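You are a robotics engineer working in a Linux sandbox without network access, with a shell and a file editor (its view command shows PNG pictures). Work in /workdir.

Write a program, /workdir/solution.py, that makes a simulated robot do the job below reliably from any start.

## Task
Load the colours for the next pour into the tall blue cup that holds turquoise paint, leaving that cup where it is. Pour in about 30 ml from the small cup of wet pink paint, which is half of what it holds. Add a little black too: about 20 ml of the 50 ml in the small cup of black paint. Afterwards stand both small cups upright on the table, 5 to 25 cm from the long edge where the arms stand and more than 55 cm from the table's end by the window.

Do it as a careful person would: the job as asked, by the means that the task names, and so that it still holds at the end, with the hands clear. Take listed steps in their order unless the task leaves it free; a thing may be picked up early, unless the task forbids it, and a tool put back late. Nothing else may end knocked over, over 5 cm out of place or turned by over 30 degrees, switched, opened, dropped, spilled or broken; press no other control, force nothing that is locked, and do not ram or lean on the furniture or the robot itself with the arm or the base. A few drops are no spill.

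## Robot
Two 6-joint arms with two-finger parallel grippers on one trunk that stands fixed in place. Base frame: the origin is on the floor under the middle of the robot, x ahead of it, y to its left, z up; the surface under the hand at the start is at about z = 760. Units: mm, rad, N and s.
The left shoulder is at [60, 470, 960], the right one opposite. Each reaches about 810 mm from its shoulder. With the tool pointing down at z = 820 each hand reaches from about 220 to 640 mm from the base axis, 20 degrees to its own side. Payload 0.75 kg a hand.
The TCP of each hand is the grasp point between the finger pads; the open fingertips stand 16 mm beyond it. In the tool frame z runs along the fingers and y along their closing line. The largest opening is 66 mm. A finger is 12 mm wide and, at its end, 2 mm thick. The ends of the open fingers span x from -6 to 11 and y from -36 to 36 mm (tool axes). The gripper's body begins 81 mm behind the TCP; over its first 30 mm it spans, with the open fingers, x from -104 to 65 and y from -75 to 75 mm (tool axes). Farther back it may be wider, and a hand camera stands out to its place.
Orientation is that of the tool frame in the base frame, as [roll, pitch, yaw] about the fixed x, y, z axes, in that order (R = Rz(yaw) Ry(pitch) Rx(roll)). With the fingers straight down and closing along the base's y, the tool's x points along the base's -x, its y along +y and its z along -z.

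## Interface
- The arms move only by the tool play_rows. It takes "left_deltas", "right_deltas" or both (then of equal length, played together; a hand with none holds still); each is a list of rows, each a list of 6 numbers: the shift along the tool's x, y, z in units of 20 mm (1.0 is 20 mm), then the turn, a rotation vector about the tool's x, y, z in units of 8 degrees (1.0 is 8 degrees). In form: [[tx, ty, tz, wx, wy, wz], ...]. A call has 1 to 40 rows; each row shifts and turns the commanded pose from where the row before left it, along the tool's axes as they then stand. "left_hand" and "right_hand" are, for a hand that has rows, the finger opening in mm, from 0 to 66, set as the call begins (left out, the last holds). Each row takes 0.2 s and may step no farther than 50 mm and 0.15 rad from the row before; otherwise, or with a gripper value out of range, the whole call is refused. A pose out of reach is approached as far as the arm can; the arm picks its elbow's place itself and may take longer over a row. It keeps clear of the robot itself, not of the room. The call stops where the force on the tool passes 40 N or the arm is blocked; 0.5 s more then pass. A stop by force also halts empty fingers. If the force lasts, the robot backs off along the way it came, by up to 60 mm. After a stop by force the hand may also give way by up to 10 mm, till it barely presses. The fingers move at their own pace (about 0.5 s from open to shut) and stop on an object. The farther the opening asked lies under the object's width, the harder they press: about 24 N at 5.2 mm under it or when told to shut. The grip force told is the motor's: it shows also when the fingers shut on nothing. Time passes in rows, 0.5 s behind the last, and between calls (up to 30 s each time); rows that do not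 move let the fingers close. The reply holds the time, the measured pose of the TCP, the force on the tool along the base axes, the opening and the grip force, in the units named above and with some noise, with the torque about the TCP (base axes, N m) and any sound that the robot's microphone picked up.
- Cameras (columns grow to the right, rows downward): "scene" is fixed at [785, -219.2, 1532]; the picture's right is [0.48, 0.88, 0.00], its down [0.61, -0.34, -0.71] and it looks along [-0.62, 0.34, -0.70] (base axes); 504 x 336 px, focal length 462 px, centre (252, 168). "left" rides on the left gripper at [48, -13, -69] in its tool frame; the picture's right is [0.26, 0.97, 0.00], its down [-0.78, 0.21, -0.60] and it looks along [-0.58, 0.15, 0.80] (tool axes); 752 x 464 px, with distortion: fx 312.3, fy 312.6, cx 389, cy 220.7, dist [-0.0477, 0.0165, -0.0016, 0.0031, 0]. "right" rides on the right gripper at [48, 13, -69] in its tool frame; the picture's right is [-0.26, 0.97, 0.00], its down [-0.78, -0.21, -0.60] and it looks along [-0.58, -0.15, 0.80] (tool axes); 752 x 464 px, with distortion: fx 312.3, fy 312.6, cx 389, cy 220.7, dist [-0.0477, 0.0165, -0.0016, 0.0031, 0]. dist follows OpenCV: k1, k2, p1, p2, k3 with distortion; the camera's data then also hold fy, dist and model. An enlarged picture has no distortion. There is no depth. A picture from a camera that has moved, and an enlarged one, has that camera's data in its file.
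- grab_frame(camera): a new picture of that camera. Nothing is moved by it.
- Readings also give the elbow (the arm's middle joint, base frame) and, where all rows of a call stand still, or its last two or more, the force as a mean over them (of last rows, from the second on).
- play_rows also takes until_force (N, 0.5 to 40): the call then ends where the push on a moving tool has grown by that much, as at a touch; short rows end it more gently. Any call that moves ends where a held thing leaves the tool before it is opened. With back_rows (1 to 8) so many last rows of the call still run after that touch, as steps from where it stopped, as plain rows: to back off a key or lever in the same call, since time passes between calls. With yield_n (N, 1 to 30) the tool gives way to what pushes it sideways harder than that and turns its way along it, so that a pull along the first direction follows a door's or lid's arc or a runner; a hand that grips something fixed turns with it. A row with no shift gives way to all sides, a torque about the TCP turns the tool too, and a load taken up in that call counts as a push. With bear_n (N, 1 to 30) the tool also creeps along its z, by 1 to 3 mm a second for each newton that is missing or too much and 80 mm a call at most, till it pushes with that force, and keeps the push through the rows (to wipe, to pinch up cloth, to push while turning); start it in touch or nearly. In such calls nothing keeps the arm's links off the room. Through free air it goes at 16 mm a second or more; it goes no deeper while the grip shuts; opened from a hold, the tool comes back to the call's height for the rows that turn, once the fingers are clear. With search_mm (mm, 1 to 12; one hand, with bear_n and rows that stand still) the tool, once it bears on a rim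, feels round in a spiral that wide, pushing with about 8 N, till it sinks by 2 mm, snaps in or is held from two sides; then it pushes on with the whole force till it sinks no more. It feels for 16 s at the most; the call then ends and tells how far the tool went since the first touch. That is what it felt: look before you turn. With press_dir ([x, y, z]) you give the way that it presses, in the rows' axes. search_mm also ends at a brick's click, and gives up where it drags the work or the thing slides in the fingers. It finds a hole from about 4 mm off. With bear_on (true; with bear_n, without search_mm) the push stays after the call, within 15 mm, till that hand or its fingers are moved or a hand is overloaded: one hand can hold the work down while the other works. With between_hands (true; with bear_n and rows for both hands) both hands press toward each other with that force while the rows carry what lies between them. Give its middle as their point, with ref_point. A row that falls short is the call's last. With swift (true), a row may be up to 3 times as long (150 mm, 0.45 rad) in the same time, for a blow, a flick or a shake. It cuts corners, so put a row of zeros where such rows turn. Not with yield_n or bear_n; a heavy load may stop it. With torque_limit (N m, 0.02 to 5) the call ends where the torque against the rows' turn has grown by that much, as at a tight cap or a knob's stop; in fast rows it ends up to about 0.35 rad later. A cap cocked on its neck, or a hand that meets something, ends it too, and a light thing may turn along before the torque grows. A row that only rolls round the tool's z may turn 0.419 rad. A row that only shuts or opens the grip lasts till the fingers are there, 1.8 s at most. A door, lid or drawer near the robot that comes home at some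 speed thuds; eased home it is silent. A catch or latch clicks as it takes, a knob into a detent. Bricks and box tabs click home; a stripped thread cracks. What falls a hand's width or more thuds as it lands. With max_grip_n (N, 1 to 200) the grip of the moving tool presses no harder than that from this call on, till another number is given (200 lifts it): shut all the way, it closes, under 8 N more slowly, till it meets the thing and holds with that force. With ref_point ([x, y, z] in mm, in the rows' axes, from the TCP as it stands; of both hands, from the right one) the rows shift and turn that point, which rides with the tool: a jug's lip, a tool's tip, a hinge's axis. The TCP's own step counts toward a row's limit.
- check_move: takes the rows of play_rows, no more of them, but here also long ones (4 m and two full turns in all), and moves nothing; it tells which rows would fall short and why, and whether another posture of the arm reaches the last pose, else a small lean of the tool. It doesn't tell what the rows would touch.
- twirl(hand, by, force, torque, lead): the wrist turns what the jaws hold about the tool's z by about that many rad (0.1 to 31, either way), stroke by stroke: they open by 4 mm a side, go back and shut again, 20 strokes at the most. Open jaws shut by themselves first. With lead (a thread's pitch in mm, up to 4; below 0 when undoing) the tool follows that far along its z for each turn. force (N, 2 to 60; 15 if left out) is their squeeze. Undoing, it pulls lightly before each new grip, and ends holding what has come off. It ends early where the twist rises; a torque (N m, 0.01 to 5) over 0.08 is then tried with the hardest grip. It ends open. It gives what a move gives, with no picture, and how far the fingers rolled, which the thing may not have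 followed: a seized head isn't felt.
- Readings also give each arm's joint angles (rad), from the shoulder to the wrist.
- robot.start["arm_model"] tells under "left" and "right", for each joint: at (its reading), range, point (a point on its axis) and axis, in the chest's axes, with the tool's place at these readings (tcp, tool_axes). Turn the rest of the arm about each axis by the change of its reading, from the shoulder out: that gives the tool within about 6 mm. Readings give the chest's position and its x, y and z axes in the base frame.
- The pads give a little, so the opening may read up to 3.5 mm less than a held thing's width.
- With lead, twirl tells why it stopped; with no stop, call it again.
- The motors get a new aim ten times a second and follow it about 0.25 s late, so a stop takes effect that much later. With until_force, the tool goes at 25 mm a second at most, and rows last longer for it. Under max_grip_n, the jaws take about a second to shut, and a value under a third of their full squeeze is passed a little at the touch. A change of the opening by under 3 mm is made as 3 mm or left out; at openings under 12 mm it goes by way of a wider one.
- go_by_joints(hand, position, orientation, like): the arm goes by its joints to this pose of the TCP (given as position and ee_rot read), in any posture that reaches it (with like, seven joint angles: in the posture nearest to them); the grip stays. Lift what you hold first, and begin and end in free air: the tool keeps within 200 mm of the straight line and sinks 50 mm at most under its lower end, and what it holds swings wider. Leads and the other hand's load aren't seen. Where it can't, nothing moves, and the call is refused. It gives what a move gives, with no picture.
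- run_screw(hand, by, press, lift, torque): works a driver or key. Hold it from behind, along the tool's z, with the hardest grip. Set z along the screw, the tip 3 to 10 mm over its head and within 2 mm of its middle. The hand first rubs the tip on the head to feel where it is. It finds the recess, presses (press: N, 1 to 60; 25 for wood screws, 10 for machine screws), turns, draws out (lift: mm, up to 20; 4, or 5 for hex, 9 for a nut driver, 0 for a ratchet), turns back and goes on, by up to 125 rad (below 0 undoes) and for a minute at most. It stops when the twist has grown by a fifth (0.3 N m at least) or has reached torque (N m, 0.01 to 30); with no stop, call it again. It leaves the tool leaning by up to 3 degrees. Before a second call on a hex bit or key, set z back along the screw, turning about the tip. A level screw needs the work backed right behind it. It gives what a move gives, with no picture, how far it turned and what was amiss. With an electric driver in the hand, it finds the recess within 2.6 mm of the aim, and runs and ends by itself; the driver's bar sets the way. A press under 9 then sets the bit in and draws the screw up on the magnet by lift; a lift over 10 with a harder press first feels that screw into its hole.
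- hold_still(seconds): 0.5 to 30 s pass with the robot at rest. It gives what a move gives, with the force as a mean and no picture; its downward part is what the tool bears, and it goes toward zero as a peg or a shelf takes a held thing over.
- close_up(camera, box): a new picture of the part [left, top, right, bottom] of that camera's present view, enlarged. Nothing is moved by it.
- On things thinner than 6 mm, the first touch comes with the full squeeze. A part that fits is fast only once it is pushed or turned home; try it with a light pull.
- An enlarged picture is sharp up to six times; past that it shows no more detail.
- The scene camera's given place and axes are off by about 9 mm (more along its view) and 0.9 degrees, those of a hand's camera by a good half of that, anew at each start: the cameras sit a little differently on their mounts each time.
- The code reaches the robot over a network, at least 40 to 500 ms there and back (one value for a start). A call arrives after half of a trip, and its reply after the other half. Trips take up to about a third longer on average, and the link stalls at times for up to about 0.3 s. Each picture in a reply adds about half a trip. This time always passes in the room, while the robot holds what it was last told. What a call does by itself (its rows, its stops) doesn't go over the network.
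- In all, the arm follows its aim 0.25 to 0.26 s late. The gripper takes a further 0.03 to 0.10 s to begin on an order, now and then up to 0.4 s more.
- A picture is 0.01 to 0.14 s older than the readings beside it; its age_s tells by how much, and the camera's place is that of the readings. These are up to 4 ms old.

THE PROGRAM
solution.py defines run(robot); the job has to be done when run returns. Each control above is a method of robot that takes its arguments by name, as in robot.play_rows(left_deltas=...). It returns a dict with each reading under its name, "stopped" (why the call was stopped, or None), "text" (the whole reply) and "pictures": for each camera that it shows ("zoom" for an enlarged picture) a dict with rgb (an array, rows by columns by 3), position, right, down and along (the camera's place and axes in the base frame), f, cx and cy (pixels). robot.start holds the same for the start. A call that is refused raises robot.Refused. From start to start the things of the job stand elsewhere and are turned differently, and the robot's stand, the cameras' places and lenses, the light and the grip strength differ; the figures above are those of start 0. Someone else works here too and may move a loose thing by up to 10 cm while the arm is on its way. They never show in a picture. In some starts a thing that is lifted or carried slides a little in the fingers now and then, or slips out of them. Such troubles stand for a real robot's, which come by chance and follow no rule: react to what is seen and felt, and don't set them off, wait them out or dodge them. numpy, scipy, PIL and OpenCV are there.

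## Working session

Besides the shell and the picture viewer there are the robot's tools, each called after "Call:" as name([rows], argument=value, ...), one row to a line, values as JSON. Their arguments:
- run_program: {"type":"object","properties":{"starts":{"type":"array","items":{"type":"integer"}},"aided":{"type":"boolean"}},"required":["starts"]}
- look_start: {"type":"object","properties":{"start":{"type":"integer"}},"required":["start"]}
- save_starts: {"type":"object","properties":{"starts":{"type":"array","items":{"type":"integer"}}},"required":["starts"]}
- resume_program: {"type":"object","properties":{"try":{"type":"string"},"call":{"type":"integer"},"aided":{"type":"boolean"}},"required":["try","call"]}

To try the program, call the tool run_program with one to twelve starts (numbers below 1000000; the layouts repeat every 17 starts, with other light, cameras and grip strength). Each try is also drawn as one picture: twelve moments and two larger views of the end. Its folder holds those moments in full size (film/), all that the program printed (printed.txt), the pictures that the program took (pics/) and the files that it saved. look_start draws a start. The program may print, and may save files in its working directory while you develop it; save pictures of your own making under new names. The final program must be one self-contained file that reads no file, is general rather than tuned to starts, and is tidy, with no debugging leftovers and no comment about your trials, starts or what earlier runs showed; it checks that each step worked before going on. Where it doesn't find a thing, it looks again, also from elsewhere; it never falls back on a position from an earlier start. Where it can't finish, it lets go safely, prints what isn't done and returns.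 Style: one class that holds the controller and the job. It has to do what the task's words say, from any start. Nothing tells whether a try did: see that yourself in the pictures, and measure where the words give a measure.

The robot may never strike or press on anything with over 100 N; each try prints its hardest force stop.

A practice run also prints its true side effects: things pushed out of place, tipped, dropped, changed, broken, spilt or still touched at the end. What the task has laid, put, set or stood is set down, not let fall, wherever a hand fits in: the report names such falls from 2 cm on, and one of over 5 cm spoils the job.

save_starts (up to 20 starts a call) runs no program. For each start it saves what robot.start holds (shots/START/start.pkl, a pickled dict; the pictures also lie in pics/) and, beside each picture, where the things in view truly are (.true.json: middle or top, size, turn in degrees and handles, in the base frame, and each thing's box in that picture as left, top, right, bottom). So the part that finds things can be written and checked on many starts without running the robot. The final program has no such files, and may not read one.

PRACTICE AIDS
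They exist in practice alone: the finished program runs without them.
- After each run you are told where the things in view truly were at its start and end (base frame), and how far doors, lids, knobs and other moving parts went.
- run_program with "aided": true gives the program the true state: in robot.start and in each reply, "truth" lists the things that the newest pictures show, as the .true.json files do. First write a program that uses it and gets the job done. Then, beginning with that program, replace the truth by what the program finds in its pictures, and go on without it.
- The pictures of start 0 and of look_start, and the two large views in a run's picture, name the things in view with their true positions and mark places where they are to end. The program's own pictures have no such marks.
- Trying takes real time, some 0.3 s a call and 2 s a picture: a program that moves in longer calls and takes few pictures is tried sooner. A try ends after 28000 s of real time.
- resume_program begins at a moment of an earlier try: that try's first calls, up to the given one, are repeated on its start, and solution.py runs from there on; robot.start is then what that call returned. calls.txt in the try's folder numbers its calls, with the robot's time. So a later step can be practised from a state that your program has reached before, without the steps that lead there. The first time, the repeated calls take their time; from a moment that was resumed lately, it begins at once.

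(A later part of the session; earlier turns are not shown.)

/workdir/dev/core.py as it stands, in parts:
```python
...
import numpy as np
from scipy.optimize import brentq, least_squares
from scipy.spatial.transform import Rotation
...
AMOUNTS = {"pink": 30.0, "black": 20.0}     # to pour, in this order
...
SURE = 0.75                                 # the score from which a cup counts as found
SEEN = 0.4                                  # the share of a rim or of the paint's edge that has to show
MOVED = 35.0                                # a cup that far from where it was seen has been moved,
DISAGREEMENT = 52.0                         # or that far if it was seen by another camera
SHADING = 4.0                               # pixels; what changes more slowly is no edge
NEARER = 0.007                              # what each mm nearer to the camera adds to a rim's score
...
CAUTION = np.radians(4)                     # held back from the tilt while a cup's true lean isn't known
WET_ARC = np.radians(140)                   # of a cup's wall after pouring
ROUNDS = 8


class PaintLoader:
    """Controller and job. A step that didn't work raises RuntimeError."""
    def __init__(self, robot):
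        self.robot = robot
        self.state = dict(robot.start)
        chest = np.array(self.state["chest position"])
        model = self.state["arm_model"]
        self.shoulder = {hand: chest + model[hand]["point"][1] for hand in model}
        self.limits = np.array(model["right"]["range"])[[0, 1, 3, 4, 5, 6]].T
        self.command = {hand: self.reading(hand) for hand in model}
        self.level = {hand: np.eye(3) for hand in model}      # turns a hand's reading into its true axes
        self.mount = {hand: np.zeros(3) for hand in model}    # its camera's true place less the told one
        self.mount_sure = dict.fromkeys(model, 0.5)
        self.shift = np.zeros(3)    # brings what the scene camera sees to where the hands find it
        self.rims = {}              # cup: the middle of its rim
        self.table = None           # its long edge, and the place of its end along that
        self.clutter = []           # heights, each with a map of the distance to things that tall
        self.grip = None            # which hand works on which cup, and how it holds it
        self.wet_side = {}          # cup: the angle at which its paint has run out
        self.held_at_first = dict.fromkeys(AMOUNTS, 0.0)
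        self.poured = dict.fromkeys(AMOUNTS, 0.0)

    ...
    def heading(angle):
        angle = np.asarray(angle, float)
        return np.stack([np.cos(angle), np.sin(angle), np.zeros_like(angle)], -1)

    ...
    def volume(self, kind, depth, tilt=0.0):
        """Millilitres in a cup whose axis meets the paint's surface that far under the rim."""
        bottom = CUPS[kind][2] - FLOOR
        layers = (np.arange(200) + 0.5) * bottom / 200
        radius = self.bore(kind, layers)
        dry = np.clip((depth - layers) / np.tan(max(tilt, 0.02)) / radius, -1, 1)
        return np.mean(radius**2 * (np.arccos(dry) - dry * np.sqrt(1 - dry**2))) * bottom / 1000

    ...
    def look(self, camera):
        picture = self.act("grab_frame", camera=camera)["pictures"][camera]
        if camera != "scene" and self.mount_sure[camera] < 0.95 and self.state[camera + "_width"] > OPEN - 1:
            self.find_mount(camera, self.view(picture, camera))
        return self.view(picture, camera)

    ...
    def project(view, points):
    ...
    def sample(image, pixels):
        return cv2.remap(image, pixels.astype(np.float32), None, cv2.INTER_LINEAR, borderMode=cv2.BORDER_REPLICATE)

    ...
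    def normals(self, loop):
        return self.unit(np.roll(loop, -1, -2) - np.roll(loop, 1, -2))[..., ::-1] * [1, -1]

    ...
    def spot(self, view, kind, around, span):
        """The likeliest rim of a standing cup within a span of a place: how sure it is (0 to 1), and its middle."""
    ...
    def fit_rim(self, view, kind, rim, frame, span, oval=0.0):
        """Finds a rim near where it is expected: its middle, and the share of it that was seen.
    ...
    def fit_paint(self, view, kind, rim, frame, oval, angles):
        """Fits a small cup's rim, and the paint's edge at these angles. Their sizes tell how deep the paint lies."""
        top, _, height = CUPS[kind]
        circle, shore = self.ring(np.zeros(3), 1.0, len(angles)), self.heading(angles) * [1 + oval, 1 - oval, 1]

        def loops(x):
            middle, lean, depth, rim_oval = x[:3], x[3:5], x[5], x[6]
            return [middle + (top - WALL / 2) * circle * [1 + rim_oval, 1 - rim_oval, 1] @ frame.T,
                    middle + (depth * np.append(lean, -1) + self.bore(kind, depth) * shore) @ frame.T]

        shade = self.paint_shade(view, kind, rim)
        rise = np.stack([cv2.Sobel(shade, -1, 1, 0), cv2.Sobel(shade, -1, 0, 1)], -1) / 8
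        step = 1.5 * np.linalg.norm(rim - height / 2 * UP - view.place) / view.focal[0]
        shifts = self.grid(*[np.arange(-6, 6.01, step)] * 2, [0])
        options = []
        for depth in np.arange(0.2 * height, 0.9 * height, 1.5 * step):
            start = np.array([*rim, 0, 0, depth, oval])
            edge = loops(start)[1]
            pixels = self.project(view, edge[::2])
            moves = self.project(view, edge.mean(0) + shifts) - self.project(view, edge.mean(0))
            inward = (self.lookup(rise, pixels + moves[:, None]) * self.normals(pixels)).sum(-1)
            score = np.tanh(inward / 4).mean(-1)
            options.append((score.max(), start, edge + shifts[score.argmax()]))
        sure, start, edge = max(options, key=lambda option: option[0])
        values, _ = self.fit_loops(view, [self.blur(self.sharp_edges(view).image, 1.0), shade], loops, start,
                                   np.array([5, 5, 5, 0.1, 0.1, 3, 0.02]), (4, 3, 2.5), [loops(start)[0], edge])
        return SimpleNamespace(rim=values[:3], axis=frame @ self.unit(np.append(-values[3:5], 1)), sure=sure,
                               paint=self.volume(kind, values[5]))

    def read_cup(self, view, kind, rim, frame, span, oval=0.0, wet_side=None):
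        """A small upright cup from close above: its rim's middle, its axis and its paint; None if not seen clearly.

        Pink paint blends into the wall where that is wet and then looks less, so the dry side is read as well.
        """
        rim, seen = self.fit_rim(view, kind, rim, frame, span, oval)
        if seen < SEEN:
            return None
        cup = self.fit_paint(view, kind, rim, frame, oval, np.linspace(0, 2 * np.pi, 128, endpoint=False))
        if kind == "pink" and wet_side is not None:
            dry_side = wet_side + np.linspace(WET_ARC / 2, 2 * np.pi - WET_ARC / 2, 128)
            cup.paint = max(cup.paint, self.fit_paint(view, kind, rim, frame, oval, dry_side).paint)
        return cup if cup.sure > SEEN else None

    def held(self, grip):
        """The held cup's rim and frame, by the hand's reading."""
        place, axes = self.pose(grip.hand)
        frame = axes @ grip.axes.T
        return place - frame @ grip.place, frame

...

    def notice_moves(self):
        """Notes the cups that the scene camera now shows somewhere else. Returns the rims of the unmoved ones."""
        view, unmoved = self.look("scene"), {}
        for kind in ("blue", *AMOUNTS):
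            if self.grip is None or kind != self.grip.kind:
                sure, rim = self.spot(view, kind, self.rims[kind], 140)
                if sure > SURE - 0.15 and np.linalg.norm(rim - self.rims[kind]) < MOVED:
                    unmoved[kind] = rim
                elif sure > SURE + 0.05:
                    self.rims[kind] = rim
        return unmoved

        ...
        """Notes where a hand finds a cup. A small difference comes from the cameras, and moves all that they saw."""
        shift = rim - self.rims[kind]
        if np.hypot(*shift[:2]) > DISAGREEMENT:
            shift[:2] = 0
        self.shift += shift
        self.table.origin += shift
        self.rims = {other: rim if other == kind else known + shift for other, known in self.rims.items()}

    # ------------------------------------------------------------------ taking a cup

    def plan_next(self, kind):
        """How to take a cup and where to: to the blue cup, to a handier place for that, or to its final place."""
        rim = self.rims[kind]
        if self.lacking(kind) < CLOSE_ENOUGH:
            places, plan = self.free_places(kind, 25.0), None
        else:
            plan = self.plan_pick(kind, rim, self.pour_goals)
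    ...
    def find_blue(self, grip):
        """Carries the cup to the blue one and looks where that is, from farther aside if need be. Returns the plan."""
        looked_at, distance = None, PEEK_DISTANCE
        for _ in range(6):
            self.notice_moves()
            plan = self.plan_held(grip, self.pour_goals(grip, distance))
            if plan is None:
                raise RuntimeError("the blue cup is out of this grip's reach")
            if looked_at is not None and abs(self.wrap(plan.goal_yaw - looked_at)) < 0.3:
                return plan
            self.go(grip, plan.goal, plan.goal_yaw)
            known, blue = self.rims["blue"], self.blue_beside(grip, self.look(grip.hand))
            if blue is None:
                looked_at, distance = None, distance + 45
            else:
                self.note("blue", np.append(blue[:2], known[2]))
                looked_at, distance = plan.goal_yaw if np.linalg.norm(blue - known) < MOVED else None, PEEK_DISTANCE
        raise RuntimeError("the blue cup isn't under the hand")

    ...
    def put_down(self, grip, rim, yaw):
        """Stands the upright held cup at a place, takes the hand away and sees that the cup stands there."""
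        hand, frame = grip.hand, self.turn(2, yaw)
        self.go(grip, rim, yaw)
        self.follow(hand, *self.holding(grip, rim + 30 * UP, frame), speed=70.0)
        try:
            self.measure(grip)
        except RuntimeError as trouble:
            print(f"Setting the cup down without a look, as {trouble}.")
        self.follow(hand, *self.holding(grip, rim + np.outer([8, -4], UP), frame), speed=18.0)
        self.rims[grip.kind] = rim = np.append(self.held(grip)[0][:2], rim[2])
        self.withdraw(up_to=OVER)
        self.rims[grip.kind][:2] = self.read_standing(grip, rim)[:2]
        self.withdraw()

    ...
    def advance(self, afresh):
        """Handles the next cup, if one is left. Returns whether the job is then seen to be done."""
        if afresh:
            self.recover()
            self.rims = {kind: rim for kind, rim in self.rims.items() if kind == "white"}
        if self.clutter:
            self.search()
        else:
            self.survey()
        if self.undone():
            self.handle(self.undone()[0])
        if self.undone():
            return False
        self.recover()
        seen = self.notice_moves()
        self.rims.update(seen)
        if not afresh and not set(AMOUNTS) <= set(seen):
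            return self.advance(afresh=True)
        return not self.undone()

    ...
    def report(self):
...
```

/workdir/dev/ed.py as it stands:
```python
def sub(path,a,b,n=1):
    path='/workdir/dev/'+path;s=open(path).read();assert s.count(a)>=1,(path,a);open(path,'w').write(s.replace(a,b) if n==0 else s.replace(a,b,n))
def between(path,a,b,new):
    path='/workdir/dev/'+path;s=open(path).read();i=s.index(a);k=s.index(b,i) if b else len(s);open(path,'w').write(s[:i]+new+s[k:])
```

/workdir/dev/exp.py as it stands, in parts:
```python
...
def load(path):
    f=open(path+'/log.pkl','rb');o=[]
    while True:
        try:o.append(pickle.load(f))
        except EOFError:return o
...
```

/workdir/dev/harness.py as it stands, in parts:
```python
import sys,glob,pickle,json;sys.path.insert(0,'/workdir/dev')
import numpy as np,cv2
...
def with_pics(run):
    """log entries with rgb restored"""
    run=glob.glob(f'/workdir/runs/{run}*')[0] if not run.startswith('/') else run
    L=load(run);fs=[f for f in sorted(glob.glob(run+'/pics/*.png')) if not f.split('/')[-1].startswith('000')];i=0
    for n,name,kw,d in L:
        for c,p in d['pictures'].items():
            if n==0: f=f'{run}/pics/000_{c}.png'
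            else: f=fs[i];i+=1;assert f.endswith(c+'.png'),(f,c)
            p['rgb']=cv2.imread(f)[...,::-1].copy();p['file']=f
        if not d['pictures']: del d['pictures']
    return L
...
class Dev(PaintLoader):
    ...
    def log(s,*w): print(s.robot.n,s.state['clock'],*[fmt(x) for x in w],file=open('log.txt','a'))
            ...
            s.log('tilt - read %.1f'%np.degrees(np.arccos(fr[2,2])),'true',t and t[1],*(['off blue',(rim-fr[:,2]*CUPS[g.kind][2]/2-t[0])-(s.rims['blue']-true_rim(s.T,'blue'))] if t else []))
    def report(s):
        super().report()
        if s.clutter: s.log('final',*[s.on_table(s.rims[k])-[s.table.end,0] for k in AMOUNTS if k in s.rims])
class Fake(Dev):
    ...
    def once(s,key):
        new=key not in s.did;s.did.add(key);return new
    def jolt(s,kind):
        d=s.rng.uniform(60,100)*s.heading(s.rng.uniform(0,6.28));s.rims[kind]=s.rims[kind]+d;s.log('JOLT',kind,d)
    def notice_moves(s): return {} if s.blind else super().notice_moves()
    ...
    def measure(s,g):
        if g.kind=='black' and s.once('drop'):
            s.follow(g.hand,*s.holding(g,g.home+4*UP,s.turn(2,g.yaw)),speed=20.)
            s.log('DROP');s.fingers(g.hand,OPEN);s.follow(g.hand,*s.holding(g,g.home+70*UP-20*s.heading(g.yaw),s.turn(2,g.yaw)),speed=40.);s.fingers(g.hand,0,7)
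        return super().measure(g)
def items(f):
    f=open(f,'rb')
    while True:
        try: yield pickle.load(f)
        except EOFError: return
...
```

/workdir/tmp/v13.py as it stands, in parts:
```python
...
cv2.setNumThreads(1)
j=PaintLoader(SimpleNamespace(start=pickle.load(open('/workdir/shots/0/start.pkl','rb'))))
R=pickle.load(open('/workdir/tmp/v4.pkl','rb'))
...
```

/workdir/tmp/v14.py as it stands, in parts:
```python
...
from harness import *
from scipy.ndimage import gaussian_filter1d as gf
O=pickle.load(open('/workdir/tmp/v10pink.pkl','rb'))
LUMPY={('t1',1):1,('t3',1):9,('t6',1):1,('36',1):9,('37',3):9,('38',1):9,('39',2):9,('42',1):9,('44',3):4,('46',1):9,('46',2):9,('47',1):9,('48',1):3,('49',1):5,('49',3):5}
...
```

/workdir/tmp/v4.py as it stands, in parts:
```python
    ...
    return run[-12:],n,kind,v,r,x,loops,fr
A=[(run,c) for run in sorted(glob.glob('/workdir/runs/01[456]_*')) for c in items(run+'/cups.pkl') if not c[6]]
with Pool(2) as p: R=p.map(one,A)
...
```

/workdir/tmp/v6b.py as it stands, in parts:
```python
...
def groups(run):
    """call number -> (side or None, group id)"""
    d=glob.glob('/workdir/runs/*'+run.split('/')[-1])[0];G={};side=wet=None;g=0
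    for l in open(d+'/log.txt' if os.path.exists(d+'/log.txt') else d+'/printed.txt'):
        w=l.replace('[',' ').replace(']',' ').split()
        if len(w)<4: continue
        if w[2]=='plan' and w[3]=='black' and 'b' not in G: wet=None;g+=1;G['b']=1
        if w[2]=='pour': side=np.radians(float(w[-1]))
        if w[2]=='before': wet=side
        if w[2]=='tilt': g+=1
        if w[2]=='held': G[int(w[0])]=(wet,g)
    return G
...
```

```bash
cd /workdir/dev; cat > /tmp/e4.py <<'E'
import sys;sys.path.insert(0,'/workdir/dev')
from ed import sub,between
f='core.py'
sub(f,"from scipy.optimize","from scipy.ndimage import gaussian_filter\nfrom scipy.optimize")
sub(f,'''WET_ARC = np.radians(140)                   # of a cup's wall after pouring
''','''WET_ARC = np.radians(140)                   # of a cup's wall after pouring
DOMED = 3.5                                 # what unsettled pink paint holds above its edge
''')
sub(f,'''MOVED = 35.0                                # a cup that far from where it was seen has been moved,
DISAGREEMENT = 52.0                         # or that far if it was seen by another camera
''','''STEADY = 15.0                               # how well the scene camera agrees with itself on a cup's place
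NEAR = 35.0                                 # how well a hand's camera mostly agrees with it,
DISAGREEMENT = 52.0                         # and at worst
''')
sub(f,"paint=self.volume(kind, values[5]))","paint=self.volume(kind, values[5]), edge=loops(values)[1])")
between(f,"    def read_cup(","    def held(self, grip)",'''    def jagged(self, view, edge):
        """Whether the paint is more uneven along its edge than the grain of the wall outside explains."""
        pixels = self.project(view, edge)
        across = pixels + self.normals(pixels) * np.arange(-10, 10, 0.5)[:, None, None]
        strip = self.sample(view.image.mean(-1), across[:, 2:-2])
        bumps = np.abs(gaussian_filter(strip, 1.5, order=(0, 2)))[:, 4:-4]
        contrast = abs(np.median(strip[24:30] - strip[10:16]))
        return np.median(bumps[18:].max(0)) > 1.3 * (np.median(bumps[:14].max(0)) + contrast / 150)

    def read_cup(self, view, kind, rim, frame, span, oval=0.0, wet_side=None):
        """A small upright cup from close above: its rim's middle, its axis and its paint; None if not seen clearly.

        Pink paint looks less where it blends into the wet wall, and while it is unsettled and domed.
        """
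        rim, seen = self.fit_rim(view, kind, rim, frame, span, oval)
        if seen < SEEN:
            return None
        cup = self.fit_paint(view, kind, rim, frame, oval, np.linspace(0, 2 * np.pi, 128, endpoint=False))
        if kind == "pink" and wet_side is not None:
            angles = wet_side + np.linspace(WET_ARC / 2, 2 * np.pi - WET_ARC / 2, 128)
            dry = self.fit_paint(view, kind, rim, frame, oval, angles)
            cup.paint = max(cup.paint, dry.paint) + DOMED * self.jagged(view, dry.edge)
        return cup if cup.sure > SEEN else None

''')
sub(f,'''        self.rims = {}              # cup: the middle of its rim
''','''        self.rims = {}              # cup: the middle of its rim
        self.sighted = {}           # cup: where the scene camera last saw that, without the shift
''')
between(f,"    def notice_moves(self):","    # ------------------------------------------------------------------ taking a cup",'''    def sightings(self):
        """The rims of those standing cups of the job that the scene camera shows clearly."""
        view, rims = self.look("scene"), {}
        for kind in ("blue", *AMOUNTS):
            if self.grip is None or kind != self.grip.kind:
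                sure, rim = self.spot(view, kind, self.rims[kind], 140)
                if sure > SURE + (-0.15 if np.linalg.norm(rim - self.rims[kind]) < NEAR else 0.05):
                    rims[kind] = rim
        return rims

    def notice_moves(self):
        """Notes the cups that the scene camera shows elsewhere than it last did. Returns those that have stayed."""
        stayed = set()
        for kind, rim in self.sightings().items():
            if kind in self.sighted and np.linalg.norm(rim - self.shift - self.sighted[kind]) < STEADY:
                stayed.add(kind)
            elif np.linalg.norm(rim - self.rims[kind]) > NEAR:
                self.rims[kind] = rim
            self.sighted[kind] = rim - self.shift
        return stayed

    def note(self, kind, rim):
        """Notes where a hand finds a cup. If it was seen nearly there, all that was seen is shifted to suit."""
        shift = rim - self.sighted.get(kind, self.rims[kind] - self.shift)
        if np.hypot(*shift[:2]) > DISAGREEMENT:
            shift[:2] = self.shift[:2]
        change, self.shift = shift - self.shift, shift
        self.table.origin += change
        self.rims = {other: rim if other == kind else known + change for other, known in self.rims.items()}

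''')
sub(f,"np.linalg.norm(blue - known) < MOVED else","np.linalg.norm(blue - known) < NEAR else")
sub(f,"seen = self.notice_moves()","seen = self.sightings()")
sub(f,'''        self.rims[grip.kind] = rim = np.append(self.held(grip)[0][:2], rim[2])
''','''        self.rims[grip.kind] = rim = np.append(self.held(grip)[0][:2], rim[2])
        self.sighted.pop(grip.kind, None)
''')
E
python /tmp/e4.py; grep -n MOVED core.py; cd ..; cat > tmp/v15.py <<'E'
import sys,os;sys.path.insert(0,'/workdir/dev')
from harness import *
import core
from multiprocessing import Pool
cv2.setNumThreads(1)
j=PaintLoader(SimpleNamespace(start=pickle.load(open('/workdir/shots/0/start.pkl','rb'))))
def groups(d):
    G={};side=wet=None;g=0
    for l in open(d+'/log.txt' if os.path.exists(d+'/log.txt') else d+'/printed.txt'):
        w=l.replace('[',' ').replace(']',' ').split()
        if len(w)<4: continue
        if w[2]=='pour' or w[2]=='plan': side=np.radians(float(w[-1]))
        if w[2]=='tilt': g+=1;wet=side
        if w[2]=='held': G[int(w[0])]=(wet,g)
    return G
def jag(s,view,edge):
    pixels = s.project(view, edge)
    across = pixels + s.normals(pixels) * np.arange(-10, 10, 0.5)[:, None, None]
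    strip = s.sample(view.image.mean(-1), across[:, 2:-2])
    bumps = np.abs(core.gaussian_filter(strip, 1.5, order=(0, 2)))[:, 4:-4]
    contrast = abs(np.median(strip[24:30] - strip[10:16]))
    s.ratio=np.median(bumps[18:].max(0))/(np.median(bumps[:14].max(0)) + contrast / 150);return s.ratio>1.3
core.PaintLoader.jagged=jag
def one(a):
    run,(n,v,kind,rim,fr,span,st,tr),(wet,g)=a;v.image=v.image.astype(np.float32);j.ratio=0
    c=j.read_cup(v,kind,rim,fr,13,core.SQUEEZED,wet)
    return run,g,c.paint,j.ratio
A=[]
for run in sorted(glob.glob('/workdir/runs/'+sys.argv[1]+'_*')):
    G=groups(run);A+=[(run,c,G[c[0]]) for c in items(run+'/cups.pkl') if not c[6] and c[2]=='pink' and G[c[0]][1]]
with Pool(2) as p: O=p.map(one,A)
last=(0,0)
for run,g,b,r in O:
    if run!=last[0]: print('\n'+run[-2:],end=': ')
    elif g!=last[1]: print(end='| ')
    last=run,g;print('%.1f%s%.1f'%(b,'*' if r>1.3 else ':',r),end=' ')
E
python tmp/v15.py '01[4567]'
```

```text
t0: 47.3:0.7 | 29.6:0.7 29.6:0.7 
t1: 46.5*3.8 46.6:1.1 | 33.7:0.7 34.0:0.8 | 28.2:0.7 28.0:1.1 
t3: 40.5*2.0 | 33.2:0.8 | 25.2:0.8 25.7:0.7 
t6: 40.2*2.2 43.1:0.9 | 35.2:0.6 35.1:0.8 | 27.9:0.8 28.1:0.8 
t0: 47.3:0.8 47.3:0.8 | 29.3:0.7 29.4:0.7 29.5:1.0 
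35: 47.3:0.7 47.8:0.9 | 32.5:0.8 32.4:0.8 32.7:0.7 
36: 47.9*3.1 47.0*2.9 45.5*3.3 | 36.3:0.9 36.4:0.9 | 29.8:1.0 30.0:0.9 30.1:0.8 
37: 44.8:0.8 45.3:1.0 | 31.5:0.5 31.8:0.6 | 32.3*2.4 32.5*2.7 30.0*2.9 
38: 39.2*2.2 39.3*2.4 42.4*2.3 39.7*2.2 | 35.5:0.7 35.6:0.8 | 29.9:0.9 30.0:0.8 29.6:0.9 
39: 41.5:0.7 41.9:0.7 | 27.1*2.2 27.2*1.9 28.7*3.4 
40: 43.8:0.4 43.8:0.6 | 30.5:0.7 30.6:0.7 30.8:0.8 
41: 45.0:0.5 44.9:0.6 | 29.4:0.6 29.5:0.6 29.4:0.6 29.7:0.6 
42: 42.7*1.9 42.7*1.7 | 36.3:0.6 36.3:0.7 | 29.6:0.6 29.7:0.7 30.0:0.7 
43: 44.0:0.7 44.0:0.9 44.4:1.0 | 32.5:0.6 32.5:0.8 32.6:0.7 | 29.3:0.9 29.1:0.9 29.0:0.8 
44: 41.4:1.0 41.4:1.0 | 32.1:0.8 32.1:0.8 32.2:0.8 | 30.3*2.8 21.0:1.2 30.1*3.6 30.2*4.0 28.6:0.9 
45: 47.9:0.9 47.3:0.9 | 30.0:0.8 29.4:0.7 29.4:0.8 
t0: 44.4:0.8 44.4:0.8 | 30.7:0.8 30.7:0.7 30.9:0.9 
46: 42.9*3.1 43.4*2.1 43.4*2.2 43.6*3.1 43.5*2.5 | 32.5*1.8 33.3*2.6 34.2*2.7 32.9*3.0 
47: 37.7*2.6 37.7*1.8 40.6*2.6 38.1*2.7 38.2*2.9 | 34.2:0.6 34.1:0.8 | 29.5:0.7 29.4:0.7 29.7:0.6 
48: 47.5*2.7 48.1*2.7 47.1*3.2 47.3:1.0 47.3:1.1 | 29.7:0.9 29.1:1.0 29.6:0.9 29.5:0.9 29.0:0.8 
49: 42.8*2.7 44.2*2.0 44.0*2.2 47.7*2.8 48.1*1.4 46.5:0.8 | 35.6:0.5 35.6:0.7 | 26.6*2.1 27.5*2.7 32.4*3.4 32.2*3.3 31.9*2.4 29.8:0.9 
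50: 40.9:0.8 41.2:0.8 41.2:0.7 41.0:0.7 41.1:0.7 41.1:0.7 | 31.4:0.7 31.3:1.0 31.2:0.6 | 27.8:0.8 27.8:0.8 28.0:0.7 
t1: 47.6:0.9 47.8:0.8 | 32.1:0.7 32.3:0.7 | 29.9*2.4 29.4*2.7 29.4*3.4 27.9*4.5 
10: 36.6:0.7 36.8:0.6 | 29.3:0.7 29.7:0.6 29.5:0.7 
13: 38.0*1.6 44.0*1.7 41.3*2.8 41.3*2.8 | 35.8:0.8 35.9:0.7 | 30.1:0.8 30.1:0.8 30.5:0.8 
16: 40.0:1.0 39.9:0.9 | 26.2*2.5 30.0*3.3 30.0*3.5 27.4*4.7 
t5: 38.3:0.8 38.4:0.6 38.7:0.8 
t8: 47.0*2.1 47.1*1.7 | 38.3*2.0 38.3*4.5 34.6*4.5 34.1*4.4 33.8*3.6 | 36.6:0.7 36.6:0.7 | 34.7:0.8 34.6:0.7 | 31.1:0.7 31.1:0.7 31.5:0.8 
```

```bash
cd /workdir/dev; cat > /tmp/e5.py <<'E'
import sys;sys.path.insert(0,'/workdir/dev')
from ed import sub,between
f='core.py'
sub(f,"DOMED = 3.5                                 # what unsettled pink paint holds above its edge","DOMED = 0.1                                 # the share that unsettled pink paint holds above its edge")
sub(f,"max(cup.paint, dry.paint) + DOMED * self.jagged(view, dry.edge)","max(cup.paint, dry.paint) * (1 + DOMED * self.jagged(view, dry.edge))")
f='harness.py'
sub(f,"d=s.rng.uniform(60,100)*s.heading(s.rng.uniform(0,6.28));s.rims[kind]=s.rims[kind]+d;","d=s.rng.uniform(40,100)*s.heading(s.rng.uniform(0,6.28));s.rims[kind]=s.rims[kind]+d;s.sighted[kind]=s.sighted.get(kind,s.rims[kind]-d-s.shift)+d;")
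sub(f,"    def report(s):","    def note(s,kind,rim):\n        super().note(kind,rim);s.log('shift',s.shift)\n    def report(s):")
sub(f,"if g.kind=='black' and s.once('drop'):","if g.kind=='pink' and s.once('drop'):")
E
python /tmp/e5.py; cd ..; python -c "import solution"
```

```text
(no output)
```

Call:
run_program(starts=[5,16,2,6,12,15,7,9], aided=true)

```text
start 5: the program ran to its end; ended at 501 s after 221 calls; force stops 0; side effects: none; picture: runs/018_start5/film.png
truly, at the start (base frame, mm): used cup with dried pink paint middle [418.0, 341.0, 790.0], turned 66.0 degrees; blue rinsing cup middle [514.0, 98.0, 815.0], turned 29.0 degrees; table front edge top [405.0, 500.0, 760.0], turned -90.0 degrees; small paint cup middle [331.0, 18.0, 788.0], turned -178.0 degrees; black paint bottle nozzle cap middle [643.0, 200.0, 978.0], turned -105.0 degrees; black paint bottle middle [643.0, 200.0, 864.0], turned -105.0 degrees
truly, at the end (base frame, mm): used cup with dried pink paint middle [458.0, 306.0, 790.0], turned 63.0 degrees; blue rinsing cup middle [514.0, 98.0, 815.0], turned 29.0 degrees; table front edge top [405.0, 500.0, 760.0], turned -90.0 degrees; small paint cup middle [383.0, 405.0, 788.0], turned -152.0 degrees; microfibre cloth middle [401.0, -431.0, 762.0], its own corners [[245.0, -262.0, 740.0], [246.0, -585.0, 737.0], [556.0, -593.0, 763.0], [558.0, -270.0, 765.0]], 100% lying open
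Trouble: the pink cup has slipped out of the fingers.
The pink cup holds 30 of its 59 ml.
Trouble: the blue cup isn't under the hand.
The black cup holds 35 of its 47 ml.
The black cup holds 27 of its 47 ml.
Poured 29 ml of pink paint.
Poured 20 ml of black paint.

start 16: the program ran to its end; ended at 364 s after 184 calls; force stops 0; side effects: none; picture: runs/018_start16/film.png
truly, at the start (base frame, mm): used cup with dried pink paint middle [416.0, 448.0, 790.0], turned -46.0 degrees; blue rinsing cup middle [472.0, 117.0, 815.0], turned -103.0 degrees; table front edge top [405.0, 500.0, 760.0], turned -90.0 degrees; small paint cup middle [340.0, -74.0, 788.0], turned 70.0 degrees; microfibre cloth middle [401.0, -431.0, 762.0], its own corners [[245.0, -262.0, 740.0], [246.0, -585.0, 737.0], [556.0, -593.0, 763.0], [558.0, -270.0, 765.0]], 100% lying open; kitchen scale tare button middle [614.0, -545.0, 779.0], slid to -0.0 (shut 0.0, open 2.0); sponge middle [614.0, -318.0, 776.0]; kitchen scale middle [700.0, -490.0, 769.0], turned -90.0 degrees
truly, at the end (base frame, mm): used cup with dried pink paint middle [417.0, 428.0, 790.0], turned -54.0 degrees; blue rinsing cup middle [472.0, 117.0, 815.0], turned -102.0 degrees; table front edge top [405.0, 500.0, 760.0], turned -90.0 degrees; small paint cup middle [371.0, 204.0, 788.0], turned 80.0 degrees; microfibre cloth middle [401.0, -431.0, 762.0], its own corners [[245.0, -262.0, 740.0], [246.0, -585.0, 737.0], [556.0, -593.0, 763.0], [558.0, -270.0, 765.0]], 100% lying open
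truly, parts that move: kitchen scale tare button slides from 0 (shut) to 2 (open) mm: -0 at the start, -0 to -0 on the way, -0 at the end
Trouble: the pink cup has slipped out of the fingers.
The pink cup holds 40 of its 59 ml.
The pink cup holds 30 of its 59 ml.
The black cup holds 34 of its 48 ml.
The black cup holds 28 of its 48 ml.
Poured 29 ml of pink paint.
Poured 20 ml of black paint.

start 2: the program ran to its end; ended at 384 s after 201 calls; force stops 0; side effects: none; picture: runs/018_start2/film.png
truly, at the start (base frame, mm): used cup with dried pink paint middle [643.0, -363.0, 790.0], turned -55.0 degrees; blue rinsing cup middle [484.0, -600.0, 815.0], turned -153.0 degrees; table front edge top [781.0, -286.0, 760.0], turned -135.0 degrees; small paint cup middle [373.0, -559.0, 788.0], turned 155.0 degrees
truly, at the end (base frame, mm): used cup with dried pink paint middle [637.0, -366.0, 790.0], turned -50.0 degrees; blue rinsing cup middle [484.0, -600.0, 815.0], turned -153.0 degrees; table front edge top [781.0, -286.0, 760.0], turned -135.0 degrees; small paint cup middle [532.0, -465.0, 788.0], turned 155.0 degrees
Trouble: the pink cup has slipped out of the fingers.
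The pink cup holds 48 of its 59 ml.
The pink cup holds 31 of its 59 ml.
Trouble: the right hand didn't get there: out of reach.
The black cup holds 34 of its 48 ml.
The black cup holds 29 of its 48 ml.
Poured 29 ml of pink paint.
Poured 19 ml of black paint.

start 6: the program ran to its end; ended at 456 s after 234 calls; force stops 0; side effects: spilled 11 ml or g; something was spilt; picture: runs/018_start6/film.png
truly, at the start (base frame, mm): used cup with dried pink paint middle [473.0, 148.0, 790.0], turned -67.0 degrees; blue rinsing cup middle [532.0, -52.0, 815.0], turned -164.0 degrees; table front edge top [455.0, 350.0, 760.0], turned -90.0 degrees; small paint cup middle [500.0, -189.0, 788.0], turned -162.0 degrees
truly, at the end (base frame, mm): used cup with dried pink paint middle [427.0, 46.0, 790.0], turned -69.0 degrees; blue rinsing cup middle [532.0, -52.0, 815.0], turned -164.0 degrees; table front edge top [455.0, 350.0, 760.0], turned -90.0 degrees; small paint cup middle [501.0, -189.0, 788.0], turned -161.0 degrees; microfibre cloth middle [451.0, -581.0, 762.0], its own corners [[295.0, -412.0, 740.0], [295.0, -735.0, 737.0], [606.0, -743.0, 763.0], [608.0, -420.0, 765.0]], 100% lying open
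Trouble: the pink cup has slipped out of the fingers.
The pink cup holds 43 of its 60 ml.
The pink cup holds 31 of its 60 ml.
The black cup holds 38 of its 48 ml.
The black cup holds 31 of its 48 ml.
The black cup holds 28 of its 48 ml.
Trouble: the black cup isn't where it was.
Poured 29 ml of pink paint.
Poured 20 ml of black paint.

start 12: the program ran to its end; ended at 530 s after 265 calls; force stops 0; side effects: none; picture: runs/018_start12/film.png
truly, at the start (base frame, mm): used cup with dried pink paint middle [399.0, 149.0, 790.0], turned 48.0 degrees; blue rinsing cup middle [422.0, 10.0, 815.0], turned 134.0 degrees; table front edge top [455.0, 400.0, 760.0], turned -90.0 degrees; small paint cup middle [359.0, -113.0, 788.0], turned -151.0 degrees; black paint bottle nozzle cap middle [655.0, 100.0, 978.0], turned -105.0 degrees; black paint bottle middle [655.0, 100.0, 864.0], turned -105.0 degrees
truly, at the end (base frame, mm): used cup with dried pink paint middle [415.0, 158.0, 790.0], turned 48.0 degrees; blue rinsing cup middle [422.0, 10.0, 815.0], turned 134.0 degrees; table front edge top [455.0, 400.0, 760.0], turned -90.0 degrees; small paint cup middle [511.0, -88.0, 788.0], turned 166.0 degrees; microfibre cloth middle [451.0, -531.0, 762.0], its own corners [[295.0, -362.0, 740.0], [295.0, -685.0, 737.0], [606.0, -693.0, 763.0], [608.0, -370.0, 765.0]], 100% lying open
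Trouble: the pink cup isn't where it was.
Trouble: the pink cup has slipped out of the fingers.
The pink cup holds 39 of its 60 ml.
The pink cup holds 32 of its 60 ml.
The pink cup holds 29 of its 60 ml.
Trouble: the blue cup is out of this grip's reach.
The black cup holds 36 of its 49 ml.
The black cup holds 31 of its 49 ml.
The black cup holds 28 of its 49 ml.
Poured 31 ml of pink paint.
Poured 21 ml of black paint.

start 15: the program ran to its end; ended at 492 s after 234 calls; force stops 0; side effects: spilled 7 ml or g; something was spilt; picture: runs/018_start15/film.png
truly, at the start (base frame, mm): used cup with dried pink paint middle [326.0, 87.0, 790.0], turned -77.0 degrees; blue rinsing cup middle [438.0, 94.0, 815.0], turned -177.0 degrees; table front edge top [355.0, 350.0, 760.0], turned -90.0 degrees; small paint cup middle [410.0, -159.0, 788.0], turned -49.0 degrees; black paint bottle nozzle cap middle [650.0, 111.0, 978.0], turned -105.0 degrees; white mixing cup middle [600.0, -110.0, 808.0], turned -90.0 degrees
truly, at the end (base frame, mm): used cup with dried pink paint middle [360.0, 253.0, 790.0], turned -86.0 degrees; blue rinsing cup middle [438.0, 94.0, 815.0], turned -177.0 degrees; small paint cup middle [387.0, -33.0, 788.0], turned -47.0 degrees; microfibre cloth middle [351.0, -581.0, 762.0], its own corners [[195.0, -412.0, 740.0], [196.0, -735.0, 737.0], [506.0, -743.0, 763.0], [508.0, -420.0, 765.0]], 100% lying open; sponge middle [564.0, -468.0, 776.0]
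Trouble: the pink cup has slipped out of the fingers.
The pink cup holds 47 of its 59 ml.
The pink cup holds 31 of its 59 ml.
The pink cup holds 27 of its 59 ml.
The black cup holds 37 of its 49 ml.
The black cup holds 30 of its 49 ml.
Poured 31 ml of pink paint.
Poured 19 ml of black paint.

start 7: the program ran to its end; ended at 414 s after 191 calls; force stops 0; side effects: spilled 16 ml or g; something was spilt; picture: runs/018_start7/film.png
truly, at the start (base frame, mm): used cup with dried pink paint middle [425.0, 310.0, 790.0], turned -137.0 degrees; blue rinsing cup middle [500.0, 118.0, 815.0], turned -133.0 degrees; table front edge top [405.0, 500.0, 760.0], turned -90.0 degrees; small paint cup middle [301.0, -34.0, 788.0], turned 169.0 degrees; black paint bottle nozzle cap middle [700.0, 280.0, 978.0], turned -105.0 degrees; black paint bottle middle [700.0, 280.0, 864.0], turned -105.0 degrees
truly, at the end (base frame, mm): used cup with dried pink paint middle [370.0, 321.0, 790.0], turned -121.0 degrees; blue rinsing cup middle [500.0, 118.0, 815.0], turned -133.0 degrees; table front edge top [405.0, 500.0, 760.0], turned -90.0 degrees; small paint cup middle [370.0, 428.0, 788.0], turned -174.0 degrees; microfibre cloth middle [401.0, -431.0, 762.0], its own corners [[245.0, -262.0, 740.0], [246.0, -585.0, 737.0], [556.0, -593.0, 763.0], [558.0, -270.0, 765.0]], 100% lying open
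Trouble: the pink cup has slipped out of the fingers.
The pink cup holds 49 of its 59 ml.
The pink cup holds 30 of its 59 ml.
The black cup holds 40 of its 49 ml.
The black cup holds 29 of its 49 ml.
Poured 29 ml of pink paint.
Poured 19 ml of black paint.

start 9: the program ran to its end; ended at 414 s after 211 calls; force stops 0; side effects: none; picture: runs/018_start9/film.png
truly, at the start (base frame, mm): used cup with dried pink paint middle [528.0, 178.0, 790.0], turned -95.0 degrees; blue rinsing cup middle [487.0, 65.0, 815.0], turned 150.0 degrees; table front edge top [405.0, 400.0, 760.0], turned -90.0 degrees; small paint cup middle [325.0, -79.0, 788.0], turned 6.0 degrees; black paint bottle nozzle cap middle [648.0, 100.0, 978.0], turned -105.0 degrees
truly, at the end (base frame, mm): used cup with dried pink paint middle [465.0, 224.0, 790.0], turned -65.0 degrees; blue rinsing cup middle [487.0, 65.0, 815.0], turned 150.0 degrees; table front edge top [405.0, 400.0, 760.0], turned -90.0 degrees; small paint cup middle [376.0, 319.0, 788.0], turned 25.0 degrees; microfibre cloth middle [401.0, -531.0, 762.0], its own corners [[245.0, -362.0, 740.0], [245.0, -685.0, 737.0], [556.0, -693.0, 763.0], [558.0, -370.0, 765.0]], 100% lying open
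Trouble: no hand can take the pink cup where it has to go.
Trouble: the pink cup has slipped out of the fingers.
The pink cup holds 43 of its 59 ml.
The pink cup holds 31 of its 59 ml.
Trouble: the blue cup is out of this grip's reach.
The black cup holds 36 of its 49 ml.
The black cup holds 30 of its 49 ml.
Poured 28 ml of pink paint.
Poured 19 ml of black paint.
```

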